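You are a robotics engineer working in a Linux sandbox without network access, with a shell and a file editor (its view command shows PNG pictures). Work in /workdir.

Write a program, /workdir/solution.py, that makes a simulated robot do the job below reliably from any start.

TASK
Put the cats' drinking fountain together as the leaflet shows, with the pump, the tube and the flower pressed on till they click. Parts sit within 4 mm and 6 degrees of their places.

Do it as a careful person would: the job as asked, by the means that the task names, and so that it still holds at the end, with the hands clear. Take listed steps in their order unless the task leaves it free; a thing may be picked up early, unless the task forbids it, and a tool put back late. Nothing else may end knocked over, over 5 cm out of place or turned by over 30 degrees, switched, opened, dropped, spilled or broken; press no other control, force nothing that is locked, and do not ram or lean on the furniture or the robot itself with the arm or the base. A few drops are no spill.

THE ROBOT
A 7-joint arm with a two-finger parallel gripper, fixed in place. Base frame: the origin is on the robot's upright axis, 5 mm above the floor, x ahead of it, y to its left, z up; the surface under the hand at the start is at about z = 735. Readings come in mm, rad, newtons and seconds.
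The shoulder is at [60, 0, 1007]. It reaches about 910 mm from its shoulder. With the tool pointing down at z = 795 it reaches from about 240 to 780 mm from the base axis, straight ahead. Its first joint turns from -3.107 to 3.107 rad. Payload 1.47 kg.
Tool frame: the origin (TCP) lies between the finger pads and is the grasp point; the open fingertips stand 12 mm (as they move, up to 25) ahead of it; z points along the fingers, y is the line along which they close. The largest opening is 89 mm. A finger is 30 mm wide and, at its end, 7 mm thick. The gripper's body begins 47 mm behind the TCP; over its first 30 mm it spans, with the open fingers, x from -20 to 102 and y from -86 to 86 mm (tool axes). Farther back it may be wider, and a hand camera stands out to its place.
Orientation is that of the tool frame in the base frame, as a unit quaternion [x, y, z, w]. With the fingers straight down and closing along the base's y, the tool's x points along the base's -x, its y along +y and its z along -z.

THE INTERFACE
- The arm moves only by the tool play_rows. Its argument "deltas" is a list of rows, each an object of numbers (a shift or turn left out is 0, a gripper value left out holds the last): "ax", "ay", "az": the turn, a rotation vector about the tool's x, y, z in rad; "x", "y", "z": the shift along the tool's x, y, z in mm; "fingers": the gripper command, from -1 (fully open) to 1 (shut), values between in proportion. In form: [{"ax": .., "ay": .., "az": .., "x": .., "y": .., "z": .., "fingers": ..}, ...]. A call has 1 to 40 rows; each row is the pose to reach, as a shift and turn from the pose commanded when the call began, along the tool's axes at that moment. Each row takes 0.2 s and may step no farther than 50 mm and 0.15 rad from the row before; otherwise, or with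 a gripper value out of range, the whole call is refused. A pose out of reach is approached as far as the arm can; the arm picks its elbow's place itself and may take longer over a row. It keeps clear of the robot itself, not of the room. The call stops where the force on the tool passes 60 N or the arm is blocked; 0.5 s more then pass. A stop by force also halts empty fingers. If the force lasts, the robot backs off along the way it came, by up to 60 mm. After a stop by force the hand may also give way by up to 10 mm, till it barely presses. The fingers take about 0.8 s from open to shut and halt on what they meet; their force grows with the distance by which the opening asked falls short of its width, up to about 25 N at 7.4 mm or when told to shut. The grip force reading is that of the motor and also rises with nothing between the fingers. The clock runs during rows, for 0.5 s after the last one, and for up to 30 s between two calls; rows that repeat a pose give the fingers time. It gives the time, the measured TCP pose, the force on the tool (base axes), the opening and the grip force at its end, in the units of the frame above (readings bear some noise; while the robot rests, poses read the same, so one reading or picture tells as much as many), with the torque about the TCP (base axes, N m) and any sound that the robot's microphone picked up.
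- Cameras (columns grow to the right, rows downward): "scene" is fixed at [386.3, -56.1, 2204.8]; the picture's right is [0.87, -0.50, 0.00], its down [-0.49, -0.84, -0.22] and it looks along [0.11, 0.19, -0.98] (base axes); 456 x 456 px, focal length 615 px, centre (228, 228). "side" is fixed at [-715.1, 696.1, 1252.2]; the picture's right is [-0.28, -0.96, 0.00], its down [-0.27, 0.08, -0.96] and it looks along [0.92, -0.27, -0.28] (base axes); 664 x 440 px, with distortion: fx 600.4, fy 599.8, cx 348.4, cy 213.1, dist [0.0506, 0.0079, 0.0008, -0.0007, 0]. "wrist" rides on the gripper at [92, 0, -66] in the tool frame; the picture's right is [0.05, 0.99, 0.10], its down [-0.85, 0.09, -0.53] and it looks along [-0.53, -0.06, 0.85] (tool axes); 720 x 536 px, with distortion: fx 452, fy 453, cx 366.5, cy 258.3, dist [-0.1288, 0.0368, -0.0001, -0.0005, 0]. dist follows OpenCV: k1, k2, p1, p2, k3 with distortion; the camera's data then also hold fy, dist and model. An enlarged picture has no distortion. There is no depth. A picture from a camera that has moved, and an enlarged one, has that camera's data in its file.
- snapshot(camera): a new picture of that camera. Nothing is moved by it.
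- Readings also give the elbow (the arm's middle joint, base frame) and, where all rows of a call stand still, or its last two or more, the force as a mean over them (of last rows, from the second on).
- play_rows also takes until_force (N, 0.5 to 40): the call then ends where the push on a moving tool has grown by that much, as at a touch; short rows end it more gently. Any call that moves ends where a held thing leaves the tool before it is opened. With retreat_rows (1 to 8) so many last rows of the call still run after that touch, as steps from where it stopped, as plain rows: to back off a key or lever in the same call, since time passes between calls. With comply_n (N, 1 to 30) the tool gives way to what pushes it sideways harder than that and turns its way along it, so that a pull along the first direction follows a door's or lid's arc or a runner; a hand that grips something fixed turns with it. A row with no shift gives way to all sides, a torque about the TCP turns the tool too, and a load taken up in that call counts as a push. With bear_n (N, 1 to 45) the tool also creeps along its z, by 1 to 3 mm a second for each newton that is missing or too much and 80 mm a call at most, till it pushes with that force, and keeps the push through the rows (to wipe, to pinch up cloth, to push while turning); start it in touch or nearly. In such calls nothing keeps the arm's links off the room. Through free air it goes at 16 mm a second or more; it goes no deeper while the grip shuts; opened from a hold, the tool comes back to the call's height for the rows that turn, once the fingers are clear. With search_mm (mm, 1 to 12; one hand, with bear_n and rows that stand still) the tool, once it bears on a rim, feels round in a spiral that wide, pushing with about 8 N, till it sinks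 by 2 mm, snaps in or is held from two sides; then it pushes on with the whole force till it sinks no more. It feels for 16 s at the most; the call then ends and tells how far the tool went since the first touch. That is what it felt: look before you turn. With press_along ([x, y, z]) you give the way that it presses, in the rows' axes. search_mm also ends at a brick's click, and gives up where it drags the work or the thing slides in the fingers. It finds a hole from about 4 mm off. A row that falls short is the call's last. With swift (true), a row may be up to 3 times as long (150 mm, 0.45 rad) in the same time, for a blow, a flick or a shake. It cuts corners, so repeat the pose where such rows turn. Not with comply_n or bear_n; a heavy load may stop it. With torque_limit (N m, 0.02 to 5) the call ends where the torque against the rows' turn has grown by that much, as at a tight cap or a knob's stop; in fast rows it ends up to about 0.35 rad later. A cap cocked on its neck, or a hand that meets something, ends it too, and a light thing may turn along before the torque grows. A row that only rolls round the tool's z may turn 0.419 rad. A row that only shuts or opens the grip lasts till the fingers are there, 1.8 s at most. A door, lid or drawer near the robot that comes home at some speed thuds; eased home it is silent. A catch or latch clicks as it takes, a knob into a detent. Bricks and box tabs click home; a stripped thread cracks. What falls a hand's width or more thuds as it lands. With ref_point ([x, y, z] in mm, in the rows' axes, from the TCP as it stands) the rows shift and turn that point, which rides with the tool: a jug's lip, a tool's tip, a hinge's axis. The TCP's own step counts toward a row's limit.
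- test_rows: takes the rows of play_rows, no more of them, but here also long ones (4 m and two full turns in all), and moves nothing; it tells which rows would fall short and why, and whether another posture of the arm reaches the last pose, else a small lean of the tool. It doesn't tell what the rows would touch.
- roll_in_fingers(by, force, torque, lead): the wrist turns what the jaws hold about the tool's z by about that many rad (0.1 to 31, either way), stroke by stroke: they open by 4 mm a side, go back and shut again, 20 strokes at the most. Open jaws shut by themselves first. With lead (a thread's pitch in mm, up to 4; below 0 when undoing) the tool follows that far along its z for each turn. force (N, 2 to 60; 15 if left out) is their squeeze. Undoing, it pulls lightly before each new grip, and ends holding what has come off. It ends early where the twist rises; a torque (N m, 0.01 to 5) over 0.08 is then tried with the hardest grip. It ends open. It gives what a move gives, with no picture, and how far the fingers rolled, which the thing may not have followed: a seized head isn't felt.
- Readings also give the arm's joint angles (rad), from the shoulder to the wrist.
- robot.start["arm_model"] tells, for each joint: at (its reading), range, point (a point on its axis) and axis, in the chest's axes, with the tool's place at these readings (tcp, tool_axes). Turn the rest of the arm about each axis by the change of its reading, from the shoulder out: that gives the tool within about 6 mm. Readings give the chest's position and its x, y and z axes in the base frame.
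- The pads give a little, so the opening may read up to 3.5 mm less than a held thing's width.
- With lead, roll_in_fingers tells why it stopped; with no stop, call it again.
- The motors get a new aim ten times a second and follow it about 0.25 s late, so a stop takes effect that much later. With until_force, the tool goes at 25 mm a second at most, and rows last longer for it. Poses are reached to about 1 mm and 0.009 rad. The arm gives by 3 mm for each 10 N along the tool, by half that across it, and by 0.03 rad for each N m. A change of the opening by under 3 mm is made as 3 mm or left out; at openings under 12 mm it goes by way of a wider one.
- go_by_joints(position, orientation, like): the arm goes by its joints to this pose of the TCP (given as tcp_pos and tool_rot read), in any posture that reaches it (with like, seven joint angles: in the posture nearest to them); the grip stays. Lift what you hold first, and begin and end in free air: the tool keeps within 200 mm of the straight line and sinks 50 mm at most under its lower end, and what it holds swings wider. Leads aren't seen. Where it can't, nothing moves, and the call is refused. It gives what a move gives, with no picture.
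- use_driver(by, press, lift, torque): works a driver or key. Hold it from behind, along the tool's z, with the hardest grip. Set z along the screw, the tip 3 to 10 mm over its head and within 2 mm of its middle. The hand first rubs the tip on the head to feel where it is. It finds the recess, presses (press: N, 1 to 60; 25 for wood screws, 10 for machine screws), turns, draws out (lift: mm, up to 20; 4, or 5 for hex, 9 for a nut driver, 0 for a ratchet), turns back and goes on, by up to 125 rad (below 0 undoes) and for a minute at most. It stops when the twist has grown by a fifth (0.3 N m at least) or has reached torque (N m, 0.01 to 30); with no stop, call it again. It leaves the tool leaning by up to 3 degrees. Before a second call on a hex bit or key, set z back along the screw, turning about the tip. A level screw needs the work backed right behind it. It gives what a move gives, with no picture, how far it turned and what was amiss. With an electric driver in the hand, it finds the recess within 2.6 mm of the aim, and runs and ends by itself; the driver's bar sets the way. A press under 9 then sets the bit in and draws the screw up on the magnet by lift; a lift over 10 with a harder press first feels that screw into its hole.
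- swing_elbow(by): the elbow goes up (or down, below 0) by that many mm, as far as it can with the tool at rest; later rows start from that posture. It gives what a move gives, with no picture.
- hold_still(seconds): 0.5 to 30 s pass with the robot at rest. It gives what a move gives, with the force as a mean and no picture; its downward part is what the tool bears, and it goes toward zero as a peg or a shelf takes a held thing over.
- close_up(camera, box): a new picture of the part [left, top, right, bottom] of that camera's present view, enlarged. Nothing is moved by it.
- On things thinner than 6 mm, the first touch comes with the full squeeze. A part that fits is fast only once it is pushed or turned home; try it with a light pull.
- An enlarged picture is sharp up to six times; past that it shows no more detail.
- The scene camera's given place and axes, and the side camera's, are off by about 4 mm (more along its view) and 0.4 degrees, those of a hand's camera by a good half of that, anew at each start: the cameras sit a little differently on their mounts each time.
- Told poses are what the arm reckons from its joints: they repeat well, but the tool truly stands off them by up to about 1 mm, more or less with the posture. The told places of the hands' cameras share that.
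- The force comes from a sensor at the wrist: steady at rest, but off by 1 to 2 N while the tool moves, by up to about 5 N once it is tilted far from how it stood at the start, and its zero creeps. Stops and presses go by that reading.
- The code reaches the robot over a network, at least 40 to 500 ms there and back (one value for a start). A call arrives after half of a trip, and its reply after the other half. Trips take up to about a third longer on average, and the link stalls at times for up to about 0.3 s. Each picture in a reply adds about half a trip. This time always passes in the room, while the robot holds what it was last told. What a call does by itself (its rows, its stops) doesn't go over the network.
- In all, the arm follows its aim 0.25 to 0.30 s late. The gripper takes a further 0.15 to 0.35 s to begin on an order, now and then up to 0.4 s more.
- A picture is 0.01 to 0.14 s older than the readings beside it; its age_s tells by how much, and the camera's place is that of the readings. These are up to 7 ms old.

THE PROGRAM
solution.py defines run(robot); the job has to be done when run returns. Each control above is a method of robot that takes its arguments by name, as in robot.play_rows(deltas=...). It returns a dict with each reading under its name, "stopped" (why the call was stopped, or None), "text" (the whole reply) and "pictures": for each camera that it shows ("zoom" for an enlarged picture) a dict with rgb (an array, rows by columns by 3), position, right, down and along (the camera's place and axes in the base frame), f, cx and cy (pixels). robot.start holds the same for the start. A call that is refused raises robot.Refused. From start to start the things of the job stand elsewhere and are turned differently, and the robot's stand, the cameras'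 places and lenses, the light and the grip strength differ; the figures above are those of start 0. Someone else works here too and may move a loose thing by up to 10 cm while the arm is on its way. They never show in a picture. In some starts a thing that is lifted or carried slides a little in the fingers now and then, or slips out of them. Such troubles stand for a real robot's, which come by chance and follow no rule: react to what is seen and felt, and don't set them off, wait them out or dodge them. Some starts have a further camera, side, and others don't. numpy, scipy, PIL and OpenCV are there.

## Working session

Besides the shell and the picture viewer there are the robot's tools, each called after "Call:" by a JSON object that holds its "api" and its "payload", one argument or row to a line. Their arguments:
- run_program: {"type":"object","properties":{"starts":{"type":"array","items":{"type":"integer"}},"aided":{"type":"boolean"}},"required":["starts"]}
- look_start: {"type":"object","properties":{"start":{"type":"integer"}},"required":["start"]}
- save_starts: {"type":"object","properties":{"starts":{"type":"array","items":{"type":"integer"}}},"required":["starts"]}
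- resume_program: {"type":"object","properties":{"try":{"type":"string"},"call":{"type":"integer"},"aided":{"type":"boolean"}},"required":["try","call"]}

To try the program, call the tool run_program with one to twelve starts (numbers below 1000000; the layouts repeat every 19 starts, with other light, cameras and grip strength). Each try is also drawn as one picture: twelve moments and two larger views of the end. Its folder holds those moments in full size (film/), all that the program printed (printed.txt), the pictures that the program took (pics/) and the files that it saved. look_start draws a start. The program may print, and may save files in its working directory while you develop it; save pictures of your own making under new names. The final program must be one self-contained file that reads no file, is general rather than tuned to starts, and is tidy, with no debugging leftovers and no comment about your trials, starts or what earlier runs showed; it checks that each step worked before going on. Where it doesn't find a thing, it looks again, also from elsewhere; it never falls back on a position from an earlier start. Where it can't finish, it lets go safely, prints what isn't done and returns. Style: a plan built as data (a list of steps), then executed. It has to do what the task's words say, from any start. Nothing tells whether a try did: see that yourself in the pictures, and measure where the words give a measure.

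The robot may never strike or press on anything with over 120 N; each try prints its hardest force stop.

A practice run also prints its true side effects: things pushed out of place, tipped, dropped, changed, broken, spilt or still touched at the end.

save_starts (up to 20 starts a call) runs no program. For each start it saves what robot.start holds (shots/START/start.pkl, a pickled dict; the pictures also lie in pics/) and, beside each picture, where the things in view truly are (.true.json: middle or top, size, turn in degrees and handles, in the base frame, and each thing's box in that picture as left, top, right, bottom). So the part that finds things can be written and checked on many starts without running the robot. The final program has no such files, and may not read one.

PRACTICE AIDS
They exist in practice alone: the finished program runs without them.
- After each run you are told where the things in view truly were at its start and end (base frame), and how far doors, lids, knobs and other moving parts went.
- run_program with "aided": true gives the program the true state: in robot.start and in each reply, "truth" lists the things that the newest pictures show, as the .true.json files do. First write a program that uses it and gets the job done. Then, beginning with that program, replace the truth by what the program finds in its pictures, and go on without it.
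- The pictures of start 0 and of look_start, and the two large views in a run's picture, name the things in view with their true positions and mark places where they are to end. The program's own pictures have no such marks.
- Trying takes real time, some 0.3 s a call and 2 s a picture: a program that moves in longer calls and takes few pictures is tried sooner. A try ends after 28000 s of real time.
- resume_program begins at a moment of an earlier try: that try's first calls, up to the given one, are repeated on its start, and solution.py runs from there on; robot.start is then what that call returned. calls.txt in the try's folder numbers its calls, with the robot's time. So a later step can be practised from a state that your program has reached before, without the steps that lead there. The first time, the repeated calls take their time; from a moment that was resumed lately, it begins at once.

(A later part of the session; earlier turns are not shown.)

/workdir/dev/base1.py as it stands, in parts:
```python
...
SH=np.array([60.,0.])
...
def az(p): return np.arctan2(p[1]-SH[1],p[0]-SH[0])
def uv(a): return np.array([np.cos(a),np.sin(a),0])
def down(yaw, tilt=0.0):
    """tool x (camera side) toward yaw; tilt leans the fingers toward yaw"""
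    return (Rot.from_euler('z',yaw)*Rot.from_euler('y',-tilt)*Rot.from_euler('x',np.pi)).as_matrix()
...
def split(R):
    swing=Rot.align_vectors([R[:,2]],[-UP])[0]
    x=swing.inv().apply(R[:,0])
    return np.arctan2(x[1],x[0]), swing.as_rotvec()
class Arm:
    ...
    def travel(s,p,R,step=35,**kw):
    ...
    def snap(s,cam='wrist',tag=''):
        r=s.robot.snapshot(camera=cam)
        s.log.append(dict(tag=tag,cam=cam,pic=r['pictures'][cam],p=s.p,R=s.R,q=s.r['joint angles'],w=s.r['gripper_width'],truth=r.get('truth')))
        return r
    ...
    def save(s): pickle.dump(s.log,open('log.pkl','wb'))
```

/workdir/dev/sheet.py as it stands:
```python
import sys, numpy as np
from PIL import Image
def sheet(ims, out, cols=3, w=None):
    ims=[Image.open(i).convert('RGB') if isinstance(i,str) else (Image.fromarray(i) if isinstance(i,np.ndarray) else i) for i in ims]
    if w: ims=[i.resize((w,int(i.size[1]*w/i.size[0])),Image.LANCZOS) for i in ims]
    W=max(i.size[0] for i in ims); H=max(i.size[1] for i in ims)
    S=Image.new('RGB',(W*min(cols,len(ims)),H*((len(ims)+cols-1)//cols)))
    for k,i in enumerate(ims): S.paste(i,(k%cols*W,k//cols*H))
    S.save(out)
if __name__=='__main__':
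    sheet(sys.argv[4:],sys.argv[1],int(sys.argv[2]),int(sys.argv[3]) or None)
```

```bash
cd /workdir; d=$(ls -d runs/* | tail -1); head -n -22 $d/printed.txt | cut -c1-150; python3 -c "
import pickle,sys
sys.path.insert(0,'dev')
from sheet import sheet
L=pickle.load(open('$d/log.pkl','rb'))
sheet([l['pic']['rgb'] for l in L if l['cam']!='side'],'pics/a.png',6,320)"
```

```text
  t 152.1 1 [604.9, 154.7, 910.2] F [0.4, -0.1, -0.1] T [0.02, 0.05, 0.0] w 0.0 22.3  
  t 152.9 1 [605.3, 155.4, 889.5] F [0.5, -0.1, -0.2] T [0.01, 0.07, 0.01] w 0.0 22.8  
  t 153.8 1 [606.2, 154.7, 890.3] F [0.3, -0.3, 0.1] T [0.05, 0.03, 0.0] w 0.0 22.8  
  t 154.7 1 [606.2, 154.7, 890.2] F [0.2, -0.2, 0.1] T [0.04, 0.03, 0.01] w 0.0 22.9  
TRUTH  [('riser tube', [606.0, 155.0, 813.0], -90.0, 0, [770.0, 855.0])]
  t 157.2 14 [606.5, 154.6, 880.4] F [0.0, -0.3, 0.5] T [0.06, 0.0, 0.01] w 0.0 22.7 stopped in row 9: the force on the tool changed by as much as was
  t 158.1 1 [606.5, 154.7, 880.4] F [0.0, -0.4, 2.2] T [0.04, 0.03, 0.01] w 0.0 22.3  
  t 158.9 1 [606.7, 154.8, 880.4] F [-0.3, -0.4, 4.1] T [0.03, 0.04, 0.01] w 0.0 22.1  
  t 159.8 1 [606.7, 154.7, 880.3] F [-0.5, -0.5, 8.0] T [0.02, 0.08, 0.01] w 0.0 22.1  
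  t 160.7 1 [607.5, 154.7, 880.0] F [-1.6, -0.8, 13.6] T [0.02, 0.12, 0.01] w 0.0 22.2  
  t 161.5 1 [608.0, 154.9, 880.1] F [-1.8, -0.8, 18.7] T [0.0, 0.14, 0.01] w 0.0 22.3  
  t 162.4 1 [607.3, 155.0, 879.2] F [-5.1, -2.4, 27.1] T [-0.03, 0.34, 0.01] w 0.0 21.6  ['heard: snap']
TRUTH  [('riser tube', [607.0, 155.0, 811.0], -90.0, 1, [768.0, 854.0])]
  t 163.6 2 [601.3, 153.4, 901.0] F [0.2, -0.3, -0.3] T [0.06, 0.04, 0.02] w 0.0 22.9  
  t 166.7 12 [296.8, 291.2, 921.7] F [0.1, -0.5, 0.3] T [0.05, 0.01, 0.01] w 36.0 0.0  
     q [0.112, -0.36, 0.738, 2.445, 0.286, 0.981, -0.232] err [-0.2 -0.8  1.7]
TRUTH  [('filter basket', [607.0, 155.0, 791.0], 16.0, 0, [776.0, 805.0]), ('charcoal filter', [297.0, 292.0, 743.0], 119.0, 0, [730.0, 756.0]), ('cha
  t 169.7 10 [295.3, 290.1, 801.3] F [0.3, -0.3, 0.2] T [0.05, 0.05, 0.01] w 36.0 0.1  
     q [0.204, 0.003, 0.682, 2.59, 0.005, 0.553, -1.201] err [ 0.049 -0.93   1.3  ]
  t 171.7 1 [295.3, 290.6, 768.8] F [0.2, -0.2, 0.1] T [0.03, 0.04, 0.01] w 36.0 0.1  
TRUTH  [('charcoal filter', [297.0, 292.0, 743.0], 119.0, 0, [730.0, 756.0]), ('charcoal filter', [705.0, -142.0, 743.0], -58.0, 0, [730.0, 756.0])]
  t 173.3 1 [295.2, 290.6, 768.7] F [0.1, -0.3, 0.2] T [0.05, 0.02, 0.01] w 12.0 28.0  
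TRUTH  [('charcoal filter', [298.0, 293.0, 743.0], 119.0, 0, [730.0, 756.0]), ('charcoal filter', [705.0, -142.0, 743.0], -58.0, 0, [730.0, 756.0])]
[ 0.506 46.759 38.526]
  t 175.0 4 [295.1, 290.1, 921.7] F [0.3, -0.1, -0.2] T [0.0, 0.05, 0.01] w 12.0 28.1  
  t 178.4 14 [592.7, 200.1, 919.0] F [0.0, -0.5, -0.3] T [0.07, 0.0, 0.01] w 12.0 28.4  
     q [-0.009, 0.403, 0.433, 1.691, -0.182, 1.089, 0.197] err [0.275 0.492 0.474]
  t 179.5 2 [592.9, 200.3, 854.5] F [0.0, 0.0, 0.1] T [0.0, 0.0, 0.02] w 12.0 28.2  
  t 180.3 1 [592.2, 199.1, 852.9] F [0.1, -0.1, -0.2] T [0.02, 0.0, 0.01] w 12.0 27.9  
  t 181.2 1 [592.6, 200.1, 854.4] F [0.4, -0.2, -0.1] T [0.03, 0.06, 0.0] w 12.0 28.2  
  t 182.1 1 [591.4, 200.5, 852.8] F [0.5, -0.2, 0.1] T [0.03, 0.07, 0.02] w 12.0 28.0  
TRUTH  [('charcoal filter', [593.0, 196.0, 827.0], 16.0, 0, [813.0, 841.0]), ('charcoal filter', [705.0, -142.0, 743.0], -58.0, 0, [730.0, 756.0])]
  t 186.4 23 [592.1, 200.4, 822.5] F [-0.3, -0.1, 0.9] T [0.0, 0.01, 0.0] w 12.0 28.3 stopped in row 18: the force on the tool changed by as much as w
TRUTH  [('charcoal filter', [594.0, 196.0, 797.0], 16.0, 0, [783.0, 810.0]), ('charcoal filter', [705.0, -142.0, 743.0], -58.0, 0, [730.0, 756.0])]
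TRUTH  [('filter basket', [606.0, 155.0, 791.0], 16.0, 0, [776.0, 805.0])]
  t 188.0 1 [591.9, 202.1, 823.5] F [-0.5, 2.0, 1.3] T [-0.08, 0.01, 0.01] w 23.7 0.0  
  t 189.3 3 [591.4, 199.3, 932.1] F [0.1, -0.4, -0.1] T [0.06, 0.03, 0.01] w 24.0 0.1  
TRUTH  [('charcoal filter', [594.0, 196.0, 794.0], 16.0, 0, [780.0, 807.0]), ('charcoal filter', [705.0, -142.0, 743.0], -58.0, 0, [730.0, 756.0])]
  t 192.6 12 [705.8, -142.2, 918.5] F [0.2, -0.3, 0.0] T [0.04, 0.03, 0.02] w 36.0 0.0  
     q [-0.312, 0.745, 0.157, 1.117, -0.106, 1.293, 0.047] err [ 0.8 -0.2 -1.5]
TRUTH  [('filter basket', [606.0, 155.0, 791.0], 16.0, 0, [776.0, 805.0]), ('charcoal filter', [594.0, 196.0, 794.0], 16.0, 0, [780.0, 807.0]), ('char
  t 195.1 7 [707.0, -141.1, 798.3] F [0.0, -0.1, 0.0] T [0.01, 0.0, 0.01] w 36.0 0.0  
     q [-0.239, 0.852, 0.035, 1.276, -0.024, 1.018, 0.808] err [ 0.304 -0.16  -1.7  ]
  t 197.1 1 [707.6, -140.6, 766.6] F [-0.2, -0.1, 1.3] T [0.01, 0.0, 0.0] w 36.0 0.3  
TRUTH  [('charcoal filter', [594.0, 196.0, 794.0], 16.0, 0, [780.0, 807.0]), ('charcoal filter', [706.0, -142.0, 743.0], -58.0, 0, [730.0, 756.0])]
  t 198.8 1 [707.6, -140.8, 767.2] F [0.5, 0.2, 2.0] T [-0.02, -0.02, 0.03] w 12.0 27.9  
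TRUTH  [('charcoal filter', [594.0, 196.0, 794.0], 16.0, 0, [780.0, 807.0]), ('charcoal filter', [704.0, -143.0, 743.0], -58.0, 0, [730.0, 756.0])]
[ 0.011 47.313 37.081]
  t 200.6 4 [707.7, -141.6, 919.6] F [0.3, -0.3, 0.1] T [0.05, 0.04, 0.01] w 12.0 27.9  
bad yaw
  t 204.4 15 [618.9, 109.0, 916.5] F [0.6, -0.3, 0.2] T [0.04, 0.07, 0.0] w 12.0 28.0  
     q [0.38, 0.384, -0.222, 1.696, 0.098, 1.073, 2.986] err [ 0.049 -0.323 -0.581]
  t 205.5 2 [618.9, 108.7, 852.4] F [0.5, -0.1, 0.0] T [0.02, 0.08, 0.01] w 12.0 28.2  
TRUTH  [('charcoal filter', [594.0, 196.0, 794.0], 16.0, 0, [780.0, 807.0]), ('charcoal filter', [617.0, 113.0, 828.0], -164.0, 0, [815.0, 842.0])]
  t 209.9 23 [619.5, 109.2, 822.4] F [0.2, -0.7, 0.6] T [0.1, 0.06, 0.02] w 12.0 27.8 stopped in row 18: the force on the tool changed by as much as w
TRUTH  [('charcoal filter', [594.0, 196.0, 794.0], 16.0, 0, [780.0, 807.0]), ('charcoal filter', [618.0, 113.0, 798.0], -164.0, 0, [785.0, 812.0])]
TRUTH  [('filter basket', [606.0, 155.0, 791.0], 16.0, 0, [776.0, 805.0])]
  t 211.5 1 [619.8, 107.7, 823.3] F [1.7, -2.2, 1.5] T [0.16, 0.1, -0.04] w 23.7 0.1  
  t 212.7 3 [617.9, 108.7, 931.7] F [0.4, -0.1, -0.4] T [0.02, 0.06, 0.0] w 24.0 0.0  
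TRUTH  [('charcoal filter', [594.0, 196.0, 794.0], 16.0, 0, [780.0, 807.0]), ('charcoal filter', [618.0, 113.0, 794.0], -164.0, 0, [780.0, 807.0])]
  t 218.4 23 [811.1, 19.1, 896.0] F [0.0, -0.2, 0.0] T [0.05, 0.01, 0.02] w 49.9 0.2  
     q [-0.084, 0.948, 0.223, 0.913, -0.208, 1.052, 0.079] err [-0.717  0.255 -1.223]
TRUTH  [('drinking dish', [818.0, 19.0, 746.0], 16.0, 0, [730.0, 762.0])]
  t 220.0 3 [811.7, 19.2, 800.9] F [0.2, -0.2, -0.3] T [0.03, 0.02, 0.01] w 49.9 0.1  
  t 220.8 1 [811.2, 18.3, 802.3] F [0.4, -0.2, 0.0] T [0.02, 0.05, 0.01] w 49.9 0.0  
  t 221.7 1 [811.8, 19.1, 803.2] F [0.3, -0.3, 0.0] T [0.05, 0.04, 0.02] w 49.9 0.0  
  t 222.5 1 [812.5, 19.0, 801.5] F [0.4, -0.2, 0.1] T [0.04, 0.06, 0.01] w 49.9 0.0  
  t 225.6 12 [811.9, 19.3, 766.7] F [0.3, -0.4, 0.3] T [0.06, 0.06, 0.02] w 49.9 0.2  
  t 227.6 1 [812.6, 18.9, 768.8] F [-0.1, 0.0, 2.4] T [-0.08, -0.24, 0.0] w 31.2 27.6  
TRUTH  [('drinking dish', [819.0, 19.0, 746.0], 16.0, 0, [730.0, 762.0])]
  t 229.2 4 [811.7, 19.6, 905.8] F [0.6, -0.5, -1.7] T [0.08, 0.08, 0.02] w 31.2 27.8  
TRUTH  [('drinking dish', [818.0, 20.0, 884.0], 16.0, 0, [867.0, 900.0])]
  t 231.7 8 [600.0, 153.2, 908.8] F [0.1, 0.0, -1.4] T [0.01, 0.03, 0.0] w 31.2 27.0  
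     q [-0.007, 0.222, 0.316, 2.026, -0.215, 0.675, 0.419] err [-0.35  -1.534  0.007]
  t 232.5 1 [600.1, 154.2, 901.2] F [0.1, -0.2, -1.2] T [0.04, 0.01, 0.02] w 31.2 28.9  
  t 233.4 1 [601.1, 154.7, 900.6] F [0.1, -0.3, -1.4] T [0.04, 0.01, 0.02] w 31.2 27.1  
  t 234.2 1 [600.2, 155.2, 901.5] F [0.1, -0.3, -1.1] T [0.04, 0.02, 0.02] w 31.2 27.8  
  t 235.1 1 [600.2, 154.1, 899.8] F [0.1, -0.3, -1.2] T [0.04, 0.02, 0.02] w 31.2 27.9  
TRUTH  [('drinking dish', [606.0, 154.0, 877.0], 16.0, 0, [861.0, 893.0])]
  t 242.4 36 [600.7, 154.3, 841.3] F [1.4, -0.1, -1.0] T [0.26, 0.07, 0.16] w 31.2 28.4 stopped in row 32: the force on the tool changed by as much as
TRUTH  [('drinking dish', [607.0, 154.0, 819.0], 16.0, 0, [803.0, 835.0])]
  t 243.8 1 [600.7, 154.3, 841.2] F [0.3, -0.3, -0.1] T [0.06, 0.04, 0.03] w 49.6 0.0  
  t 245.1 3 [599.8, 154.1, 930.8] F [0.6, -0.3, 0.1] T [0.04, 0.1, 0.03] w 49.6 0.0  
TRUTH  [('drinking dish', [607.0, 154.0, 819.0], 16.0, 0, [803.0, 835.0])]
  t 247.2 6 [541.8, -3.9, 919.8] F [-0.2, -0.9, 0.0] T [0.11, -0.02, 0.02] w 69.6 0.0  
```

View /workdir/pics/a.png

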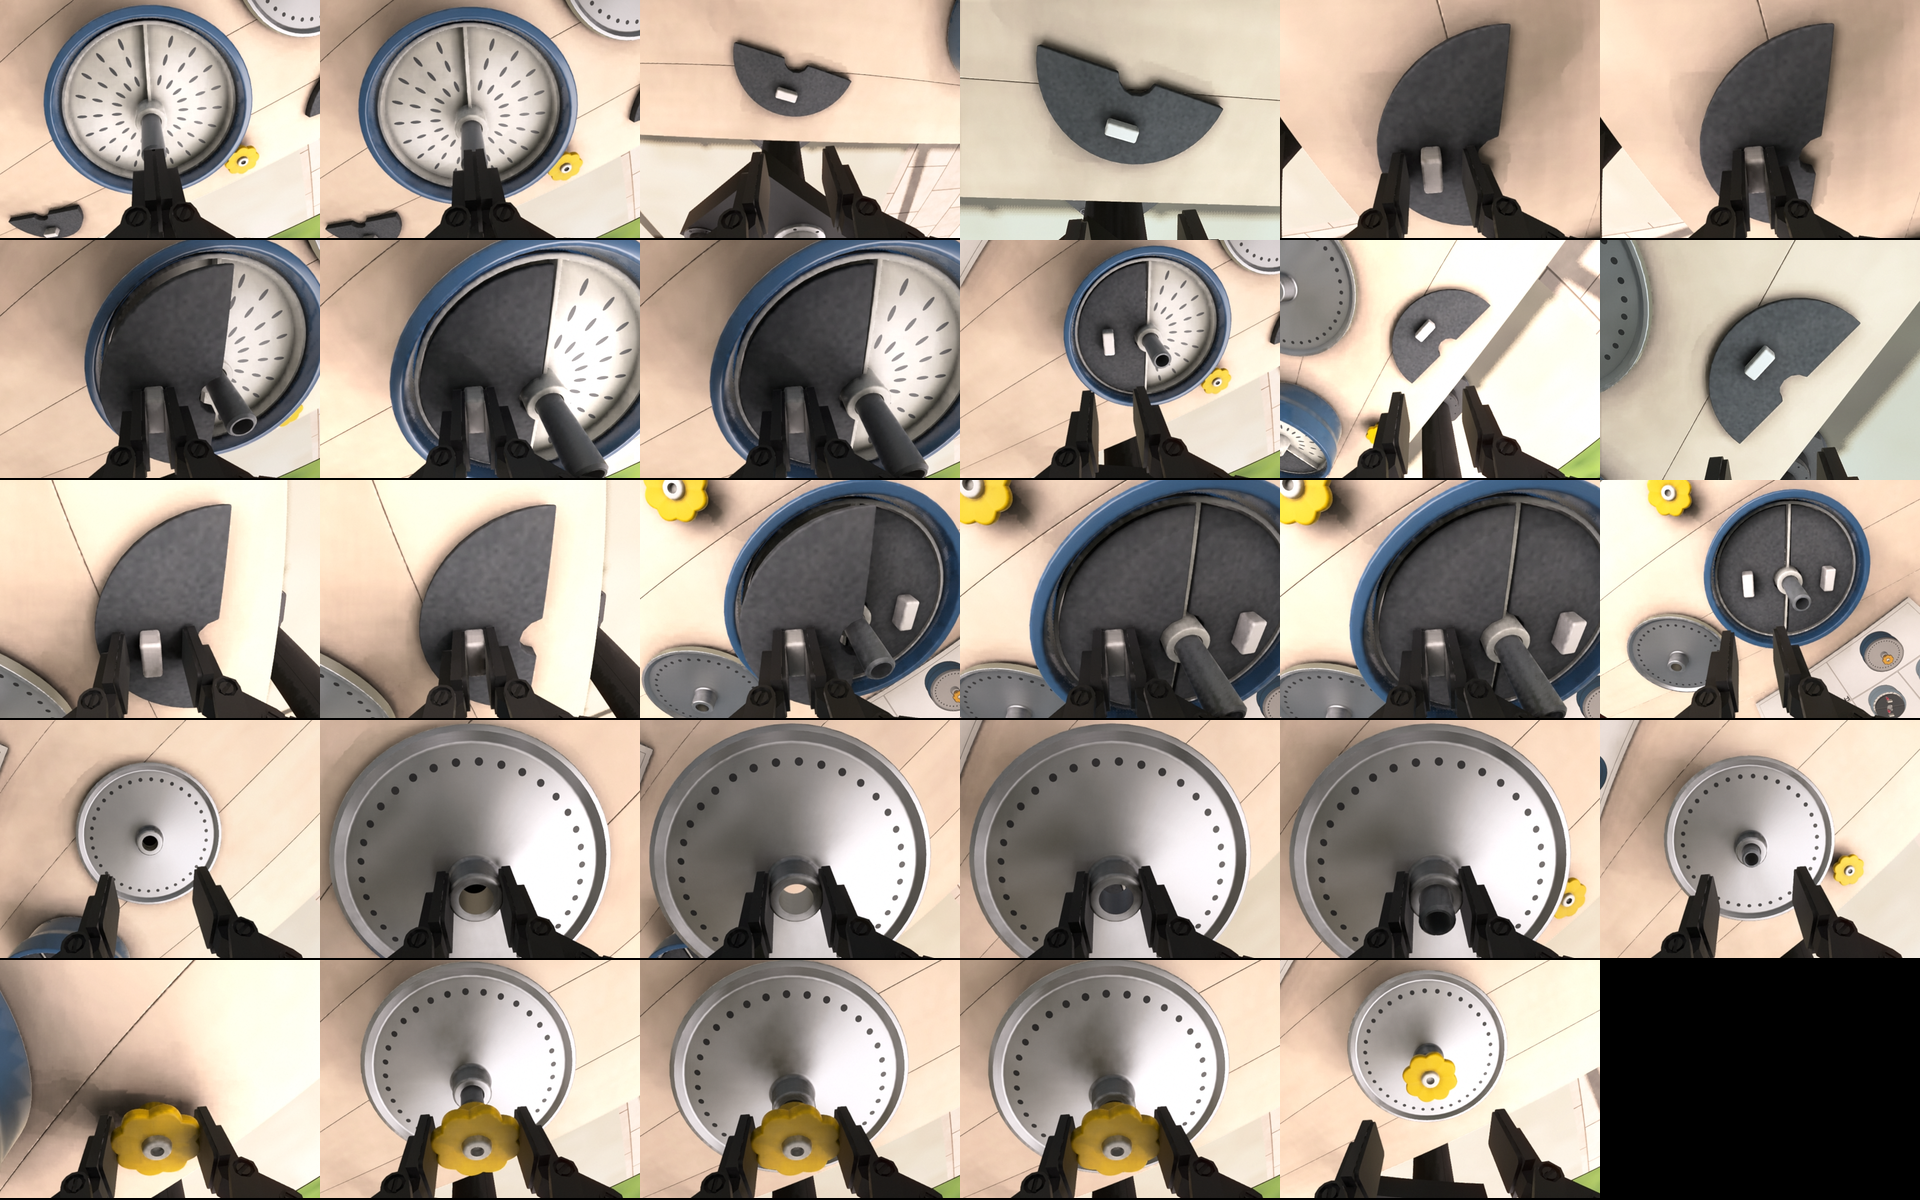

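Call:
{"api": "save_starts", "payload": {
  "starts": [20,21,22,23,24,25,26,27,28,29,30,31,32,33,34,35,36,37,38,39]
}}

```text
shots/20: start.pkl, pics/000_scene.true.json, pics/000_wrist.true.json, pics/000_side.true.json
shots/21: start.pkl, pics/000_scene.true.json, pics/000_wrist.true.json, pics/000_side.true.json
shots/22: start.pkl, pics/000_scene.true.json, pics/000_wrist.true.json, pics/000_side.true.json
shots/23: start.pkl, pics/000_scene.true.json, pics/000_wrist.true.json, pics/000_side.true.json
shots/24: start.pkl, pics/000_scene.true.json, pics/000_wrist.true.json, pics/000_side.true.json
shots/25: start.pkl, pics/000_scene.true.json, pics/000_wrist.true.json, pics/000_side.true.json
shots/26: start.pkl, pics/000_scene.true.json, pics/000_wrist.true.json, pics/000_side.true.json
shots/27: start.pkl, pics/000_scene.true.json, pics/000_wrist.true.json, pics/000_side.true.json
shots/28: start.pkl, pics/000_scene.true.json, pics/000_wrist.true.json, pics/000_side.true.json
shots/29: start.pkl, pics/000_scene.true.json, pics/000_wrist.true.json, pics/000_side.true.json
shots/30: start.pkl, pics/000_scene.true.json, pics/000_wrist.true.json, pics/000_side.true.json
shots/31: start.pkl, pics/000_scene.true.json, pics/000_wrist.true.json, pics/000_side.true.json
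shots/32: start.pkl, pics/000_scene.true.json, pics/000_wrist.true.json, pics/000_side.true.json
shots/33: start.pkl, pics/000_scene.true.json, pics/000_wrist.true.json, pics/000_side.true.json
shots/34: start.pkl, pics/000_scene.true.json, pics/000_wrist.true.json, pics/000_side.true.json
shots/35: start.pkl, pics/000_scene.true.json, pics/000_wrist.true.json, pics/000_side.true.json
shots/36: start.pkl, pics/000_scene.true.json, pics/000_wrist.true.json, pics/000_side.true.json
shots/37: start.pkl, pics/000_scene.true.json, pics/000_wrist.true.json, pics/000_side.true.json
shots/38: start.pkl, pics/000_scene.true.json, pics/000_wrist.true.json, pics/000_side.true.json
shots/39: start.pkl, pics/000_scene.true.json, pics/000_wrist.true.json, pics/000_side.true.json
```

Call:
{"api": "save_starts", "payload": {
  "starts": [40,41,42,43,44,45,46,47,48,49,50,51,52,53,54,55,56,57,58,59]
}}

```text
shots/40: start.pkl, pics/000_scene.true.json, pics/000_wrist.true.json, pics/000_side.true.json
shots/41: start.pkl, pics/000_scene.true.json, pics/000_wrist.true.json, pics/000_side.true.json
shots/42: start.pkl, pics/000_scene.true.json, pics/000_wrist.true.json, pics/000_side.true.json
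shots/43: start.pkl, pics/000_scene.true.json, pics/000_wrist.true.json, pics/000_side.true.json
shots/44: start.pkl, pics/000_scene.true.json, pics/000_wrist.true.json, pics/000_side.true.json
shots/45: start.pkl, pics/000_scene.true.json, pics/000_wrist.true.json, pics/000_side.true.json
shots/46: start.pkl, pics/000_scene.true.json, pics/000_wrist.true.json, pics/000_side.true.json
shots/47: start.pkl, pics/000_scene.true.json, pics/000_wrist.true.json, pics/000_side.true.json
shots/48: start.pkl, pics/000_scene.true.json, pics/000_wrist.true.json, pics/000_side.true.json
shots/49: start.pkl, pics/000_scene.true.json, pics/000_wrist.true.json, pics/000_side.true.json
shots/50: start.pkl, pics/000_scene.true.json, pics/000_wrist.true.json, pics/000_side.true.json
shots/51: start.pkl, pics/000_scene.true.json, pics/000_wrist.true.json, pics/000_side.true.json
shots/52: start.pkl, pics/000_scene.true.json, pics/000_wrist.true.json, pics/000_side.true.json
shots/53: start.pkl, pics/000_scene.true.json, pics/000_wrist.true.json, pics/000_side.true.json
shots/54: start.pkl, pics/000_scene.true.json, pics/000_wrist.true.json, pics/000_side.true.json
shots/55: start.pkl, pics/000_scene.true.json, pics/000_wrist.true.json, pics/000_side.true.json
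shots/56: start.pkl, pics/000_scene.true.json, pics/000_wrist.true.json, pics/000_side.true.json
shots/57: start.pkl, pics/000_scene.true.json, pics/000_wrist.true.json, pics/000_side.true.json
shots/58: start.pkl, pics/000_scene.true.json, pics/000_wrist.true.json, pics/000_side.true.json
shots/59: start.pkl, pics/000_scene.true.json, pics/000_wrist.true.json, pics/000_side.true.json
```

```bash
cd /workdir; cat > dev/col.py <<'E'
import numpy as np, pickle, json, cv2
from collections import defaultdict
from sheet import sheet
np.set_printoptions(suppress=True, precision=2, linewidth=200)
def proj(c,P):
    q=(P-c['position'])@np.array([c['right'],c['down'],c['along']]).T
    return q[:,:2]/q[:,2:]*c['f']+[c['cx']-.5,c['cy']-.5]
A=np.linspace(0,6.28,40); ring=np.c_[np.cos(A),np.sin(A),0*A]
D=defaultdict(list); ims=[]
for i in range(60):
    S=pickle.load(open(f'shots/{i}/start.pkl','rb')); c=S['pictures']['scene']
    T=json.load(open(f'shots/{i}/pics/000_scene.true.json'))['things']
    if 'side' not in S['pictures']: print(i,'no side')
    lg=np.log(c['rgb'].astype(np.float32)+10)
    F=np.dstack([lg.mean(2),lg[...,0]-lg[...,1],(lg[...,0]+lg[...,1])/2-lg[...,2]])
    def med(P):
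        u=np.clip(np.int32(np.round(proj(c,P))),0,455); return np.median(F[u[:,1],u[:,0]],0)
    Z=T[0]['foot_top_z'][0]
    tab=med(np.vstack([np.r_[t['centre'][:2],Z]+ring*130 for t in T if t['size'][1]>150]))
    D['table'].append(tab)
    for t in T:
        n=t['name'].split()[-1]
        if t['tilt'] not in (0,93) or (n=='tube' and t['tilt']==0) or (n!='tube' and t['tilt']): print(i,t)
        r,h={'bowl':(45,40),'sleeve':(26,22),'basket':(55,5),'filter':(28,12),'dish':(50,8),'pump':(14,30),'tube':(3,12),'spout':(16,24),'leaflet':(80,128)}[n]
        D[n].append(med(np.r_[t['centre'][:2],Z+h]+ring*r)-tab)
    if i>=36: ims.append(np.uint8(np.clip(128+(cv2.GaussianBlur(F,(0,0),1)-tab)*[150,600,600],0,255)))
for k,v in D.items(): print(k,np.mean(v,0),np.std(v,0),np.min(v,0),np.max(v,0))
sheet(ims,'pics/a.png',6,300)
E
python3 dev/col.py
```

```text
16 {'name': 'riser tube', 'centre': [325.0, 645.0, 775.0], 'size': [24.0, 24.0, 82.0], 'yaw': 25.0, 'tilt': 0, 'foot_top_z': [734.0, 816.0], 'box': [173, 140, 184, 160]}
35 {'name': 'riser tube', 'centre': [325.0, 645.0, 775.0], 'size': [24.0, 24.0, 82.0], 'yaw': 25.0, 'tilt': 0, 'foot_top_z': [734.0, 816.0], 'box': [163, 174, 175, 190]}
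54 {'name': 'riser tube', 'centre': [325.0, 645.0, 775.0], 'size': [24.0, 24.0, 82.0], 'yaw': 25.0, 'tilt': 0, 'foot_top_z': [734.0, 816.0], 'box': [182, 216, 193, 232]}
table [5.22 0.07 0.18] [0.12 0.05 0.08] [ 4.8  -0.05 -0.02] [5.45 0.23 0.39]
bowl [-0.74 -0.38 -0.65] [0.12 0.08 0.1 ] [-0.97 -0.62 -0.83] [-0.48 -0.1  -0.26]
sleeve [-0.34 -0.34 -0.35] [0.2  0.23 0.21] [-0.93 -0.86 -0.74] [ 0.26 -0.02 -0.01]
basket [ 0.11 -0.05 -0.16] [0.13 0.03 0.05] [-0.17 -0.11 -0.33] [ 0.34  0.   -0.08]
filter [-0.73 -0.08 -0.23] [0.18 0.03 0.05] [-1.02 -0.13 -0.4 ] [ 0.28 -0.   -0.12]
dish [-0.42 -0.08 -0.19] [0.17 0.03 0.05] [-0.73 -0.15 -0.33] [ 0.11  0.   -0.07]
pump [-1.17 -0.05 -0.16] [0.33 0.03 0.05] [-1.66 -0.11 -0.29] [ 0.15  0.02 -0.03]
tube [-0.33 -0.08 -0.2 ] [0.25 0.04 0.07] [-1.44 -0.22 -0.38] [0.35 0.04 0.06]
spout [-0.34  0.11  0.99] [0.2  0.07 0.51] [-0.78 -0.1  -0.19] [0.35 0.23 2.72]
leaflet [-0.07 -0.08 -0.14] [0.11 0.04 0.01] [-0.18 -0.13 -0.16] [ 0.04 -0.04 -0.13]
```

View /workdir/pics/a.png

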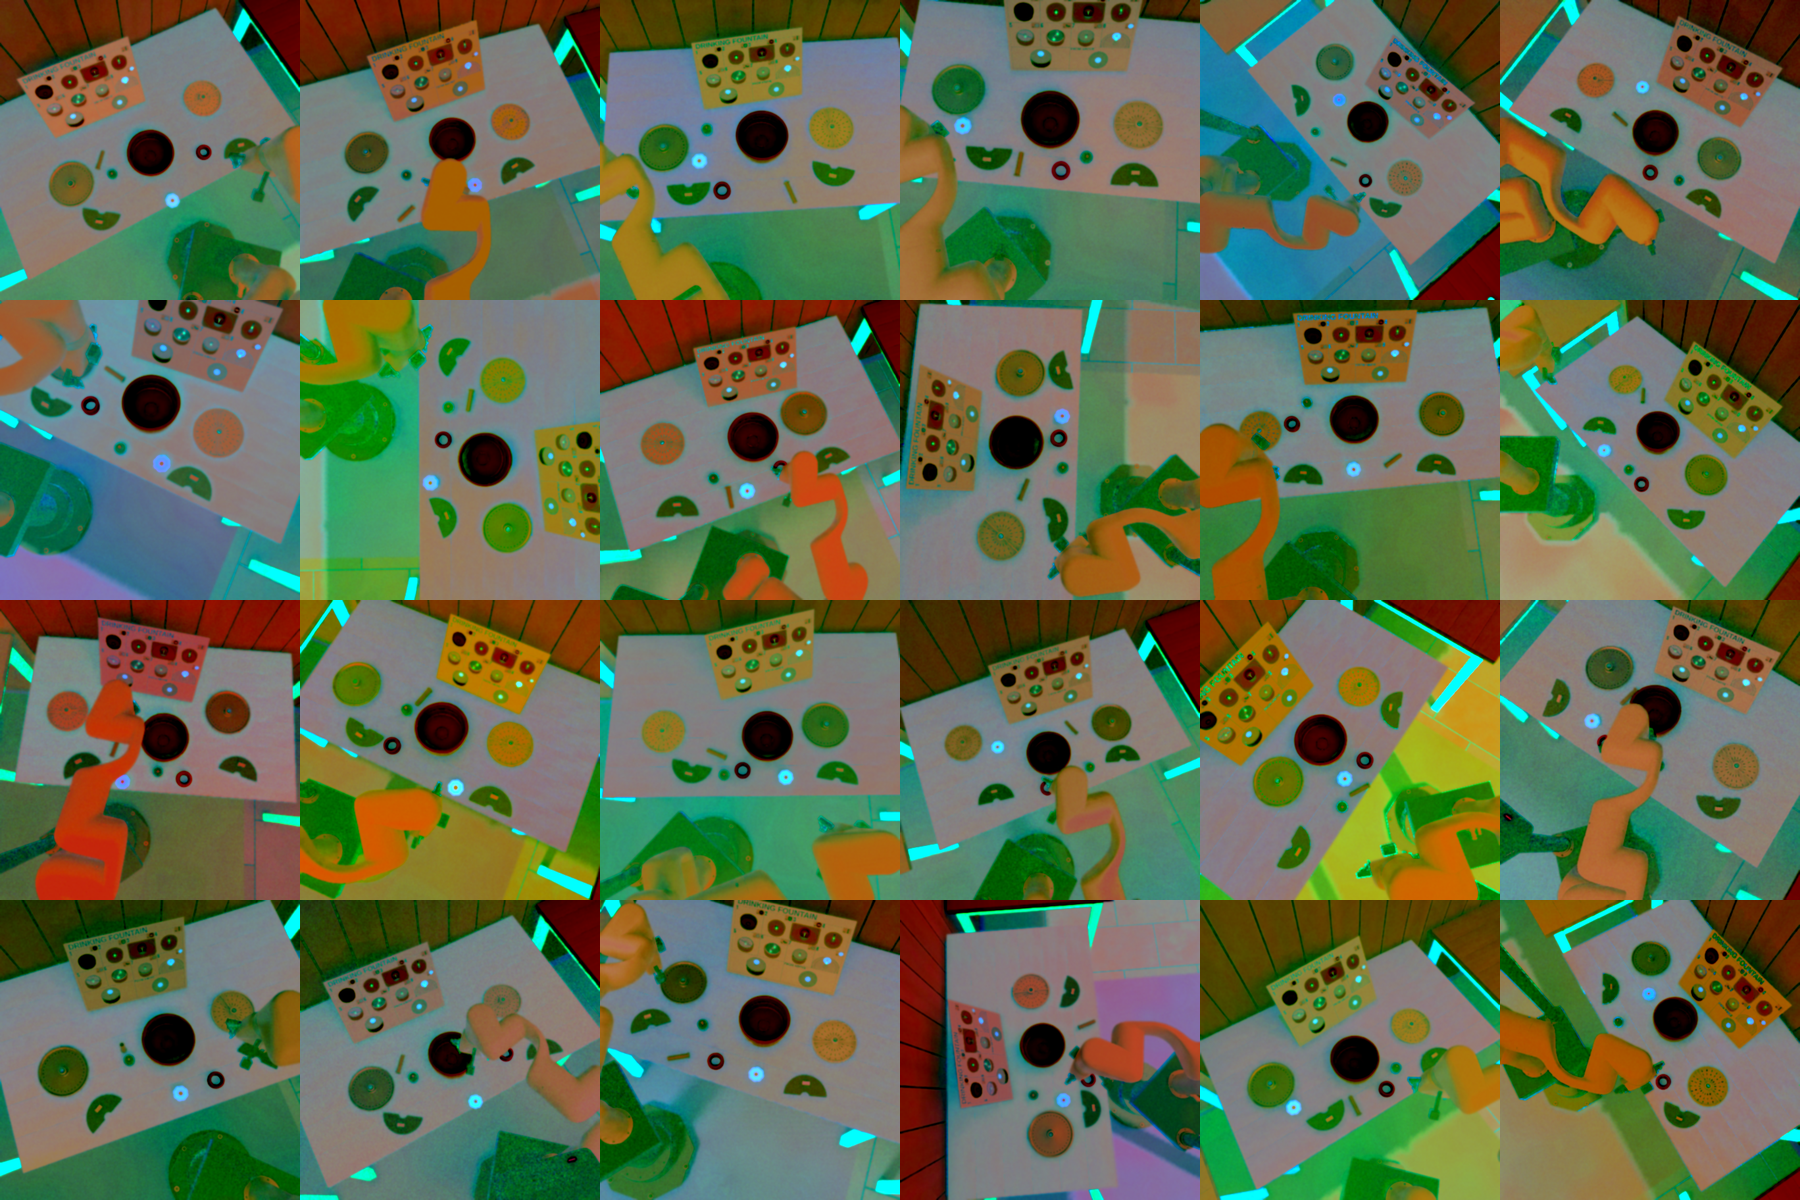

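```bash
cd /workdir; cat dev/base1.py - > solution.py <<'E'
def run(robot):
    import io, contextlib
    with contextlib.redirect_stdout(io.StringIO()): go(robot)
def go(robot):
    a=Arm(robot)
    TT=robot.start['truth']
    T={t['name'].split()[-1]:t for t in TT}
    B=np.array(T['bowl']['centre']); Z=T['bowl']['foot_top_z'][0]; s=T['bowl']['size'][0]/194.6
    def at(c,h): return np.array([c[0],c[1],Z+h])
    k=az(B)-1.48; P=np.r_[SH,1000]+uv(k)*340
    a.travel(P,down(k),step=48); TT=a.snap('scene','park')['truth']
    for psi,h,off in ((0,260,0),(2.1,170,10),(0,150,10),(-2.1,170,10)):
        R=down(az(B)+psi,0.25 if h>200 else 0)
        a.travel(at(B,0)-R[:,2]*h+R[:,0]*off,R,step=48); a.snap('wrist','bowl')
    for t in sorted(TT,key=lambda t:az(t['centre'])):
        n=t['name'].split()[-1]
        if n in('bowl','leaflet'): continue
        c=t['centre']; r=np.hypot(c[0]-60,c[1])
        tilt=max(0,(r-690)/370)
        for psi,h in ((0,165),(0 if tilt else 1.2,135)):
            R=down(az(c)+psi,tilt*165/h)
            a.travel(at(c,0)-R[:,2]*h/np.cos(tilt),R,step=48); a.snap('wrist',n); a.log[-1]['thing']=t
    a.save()
E
```

```text
(no output)
```

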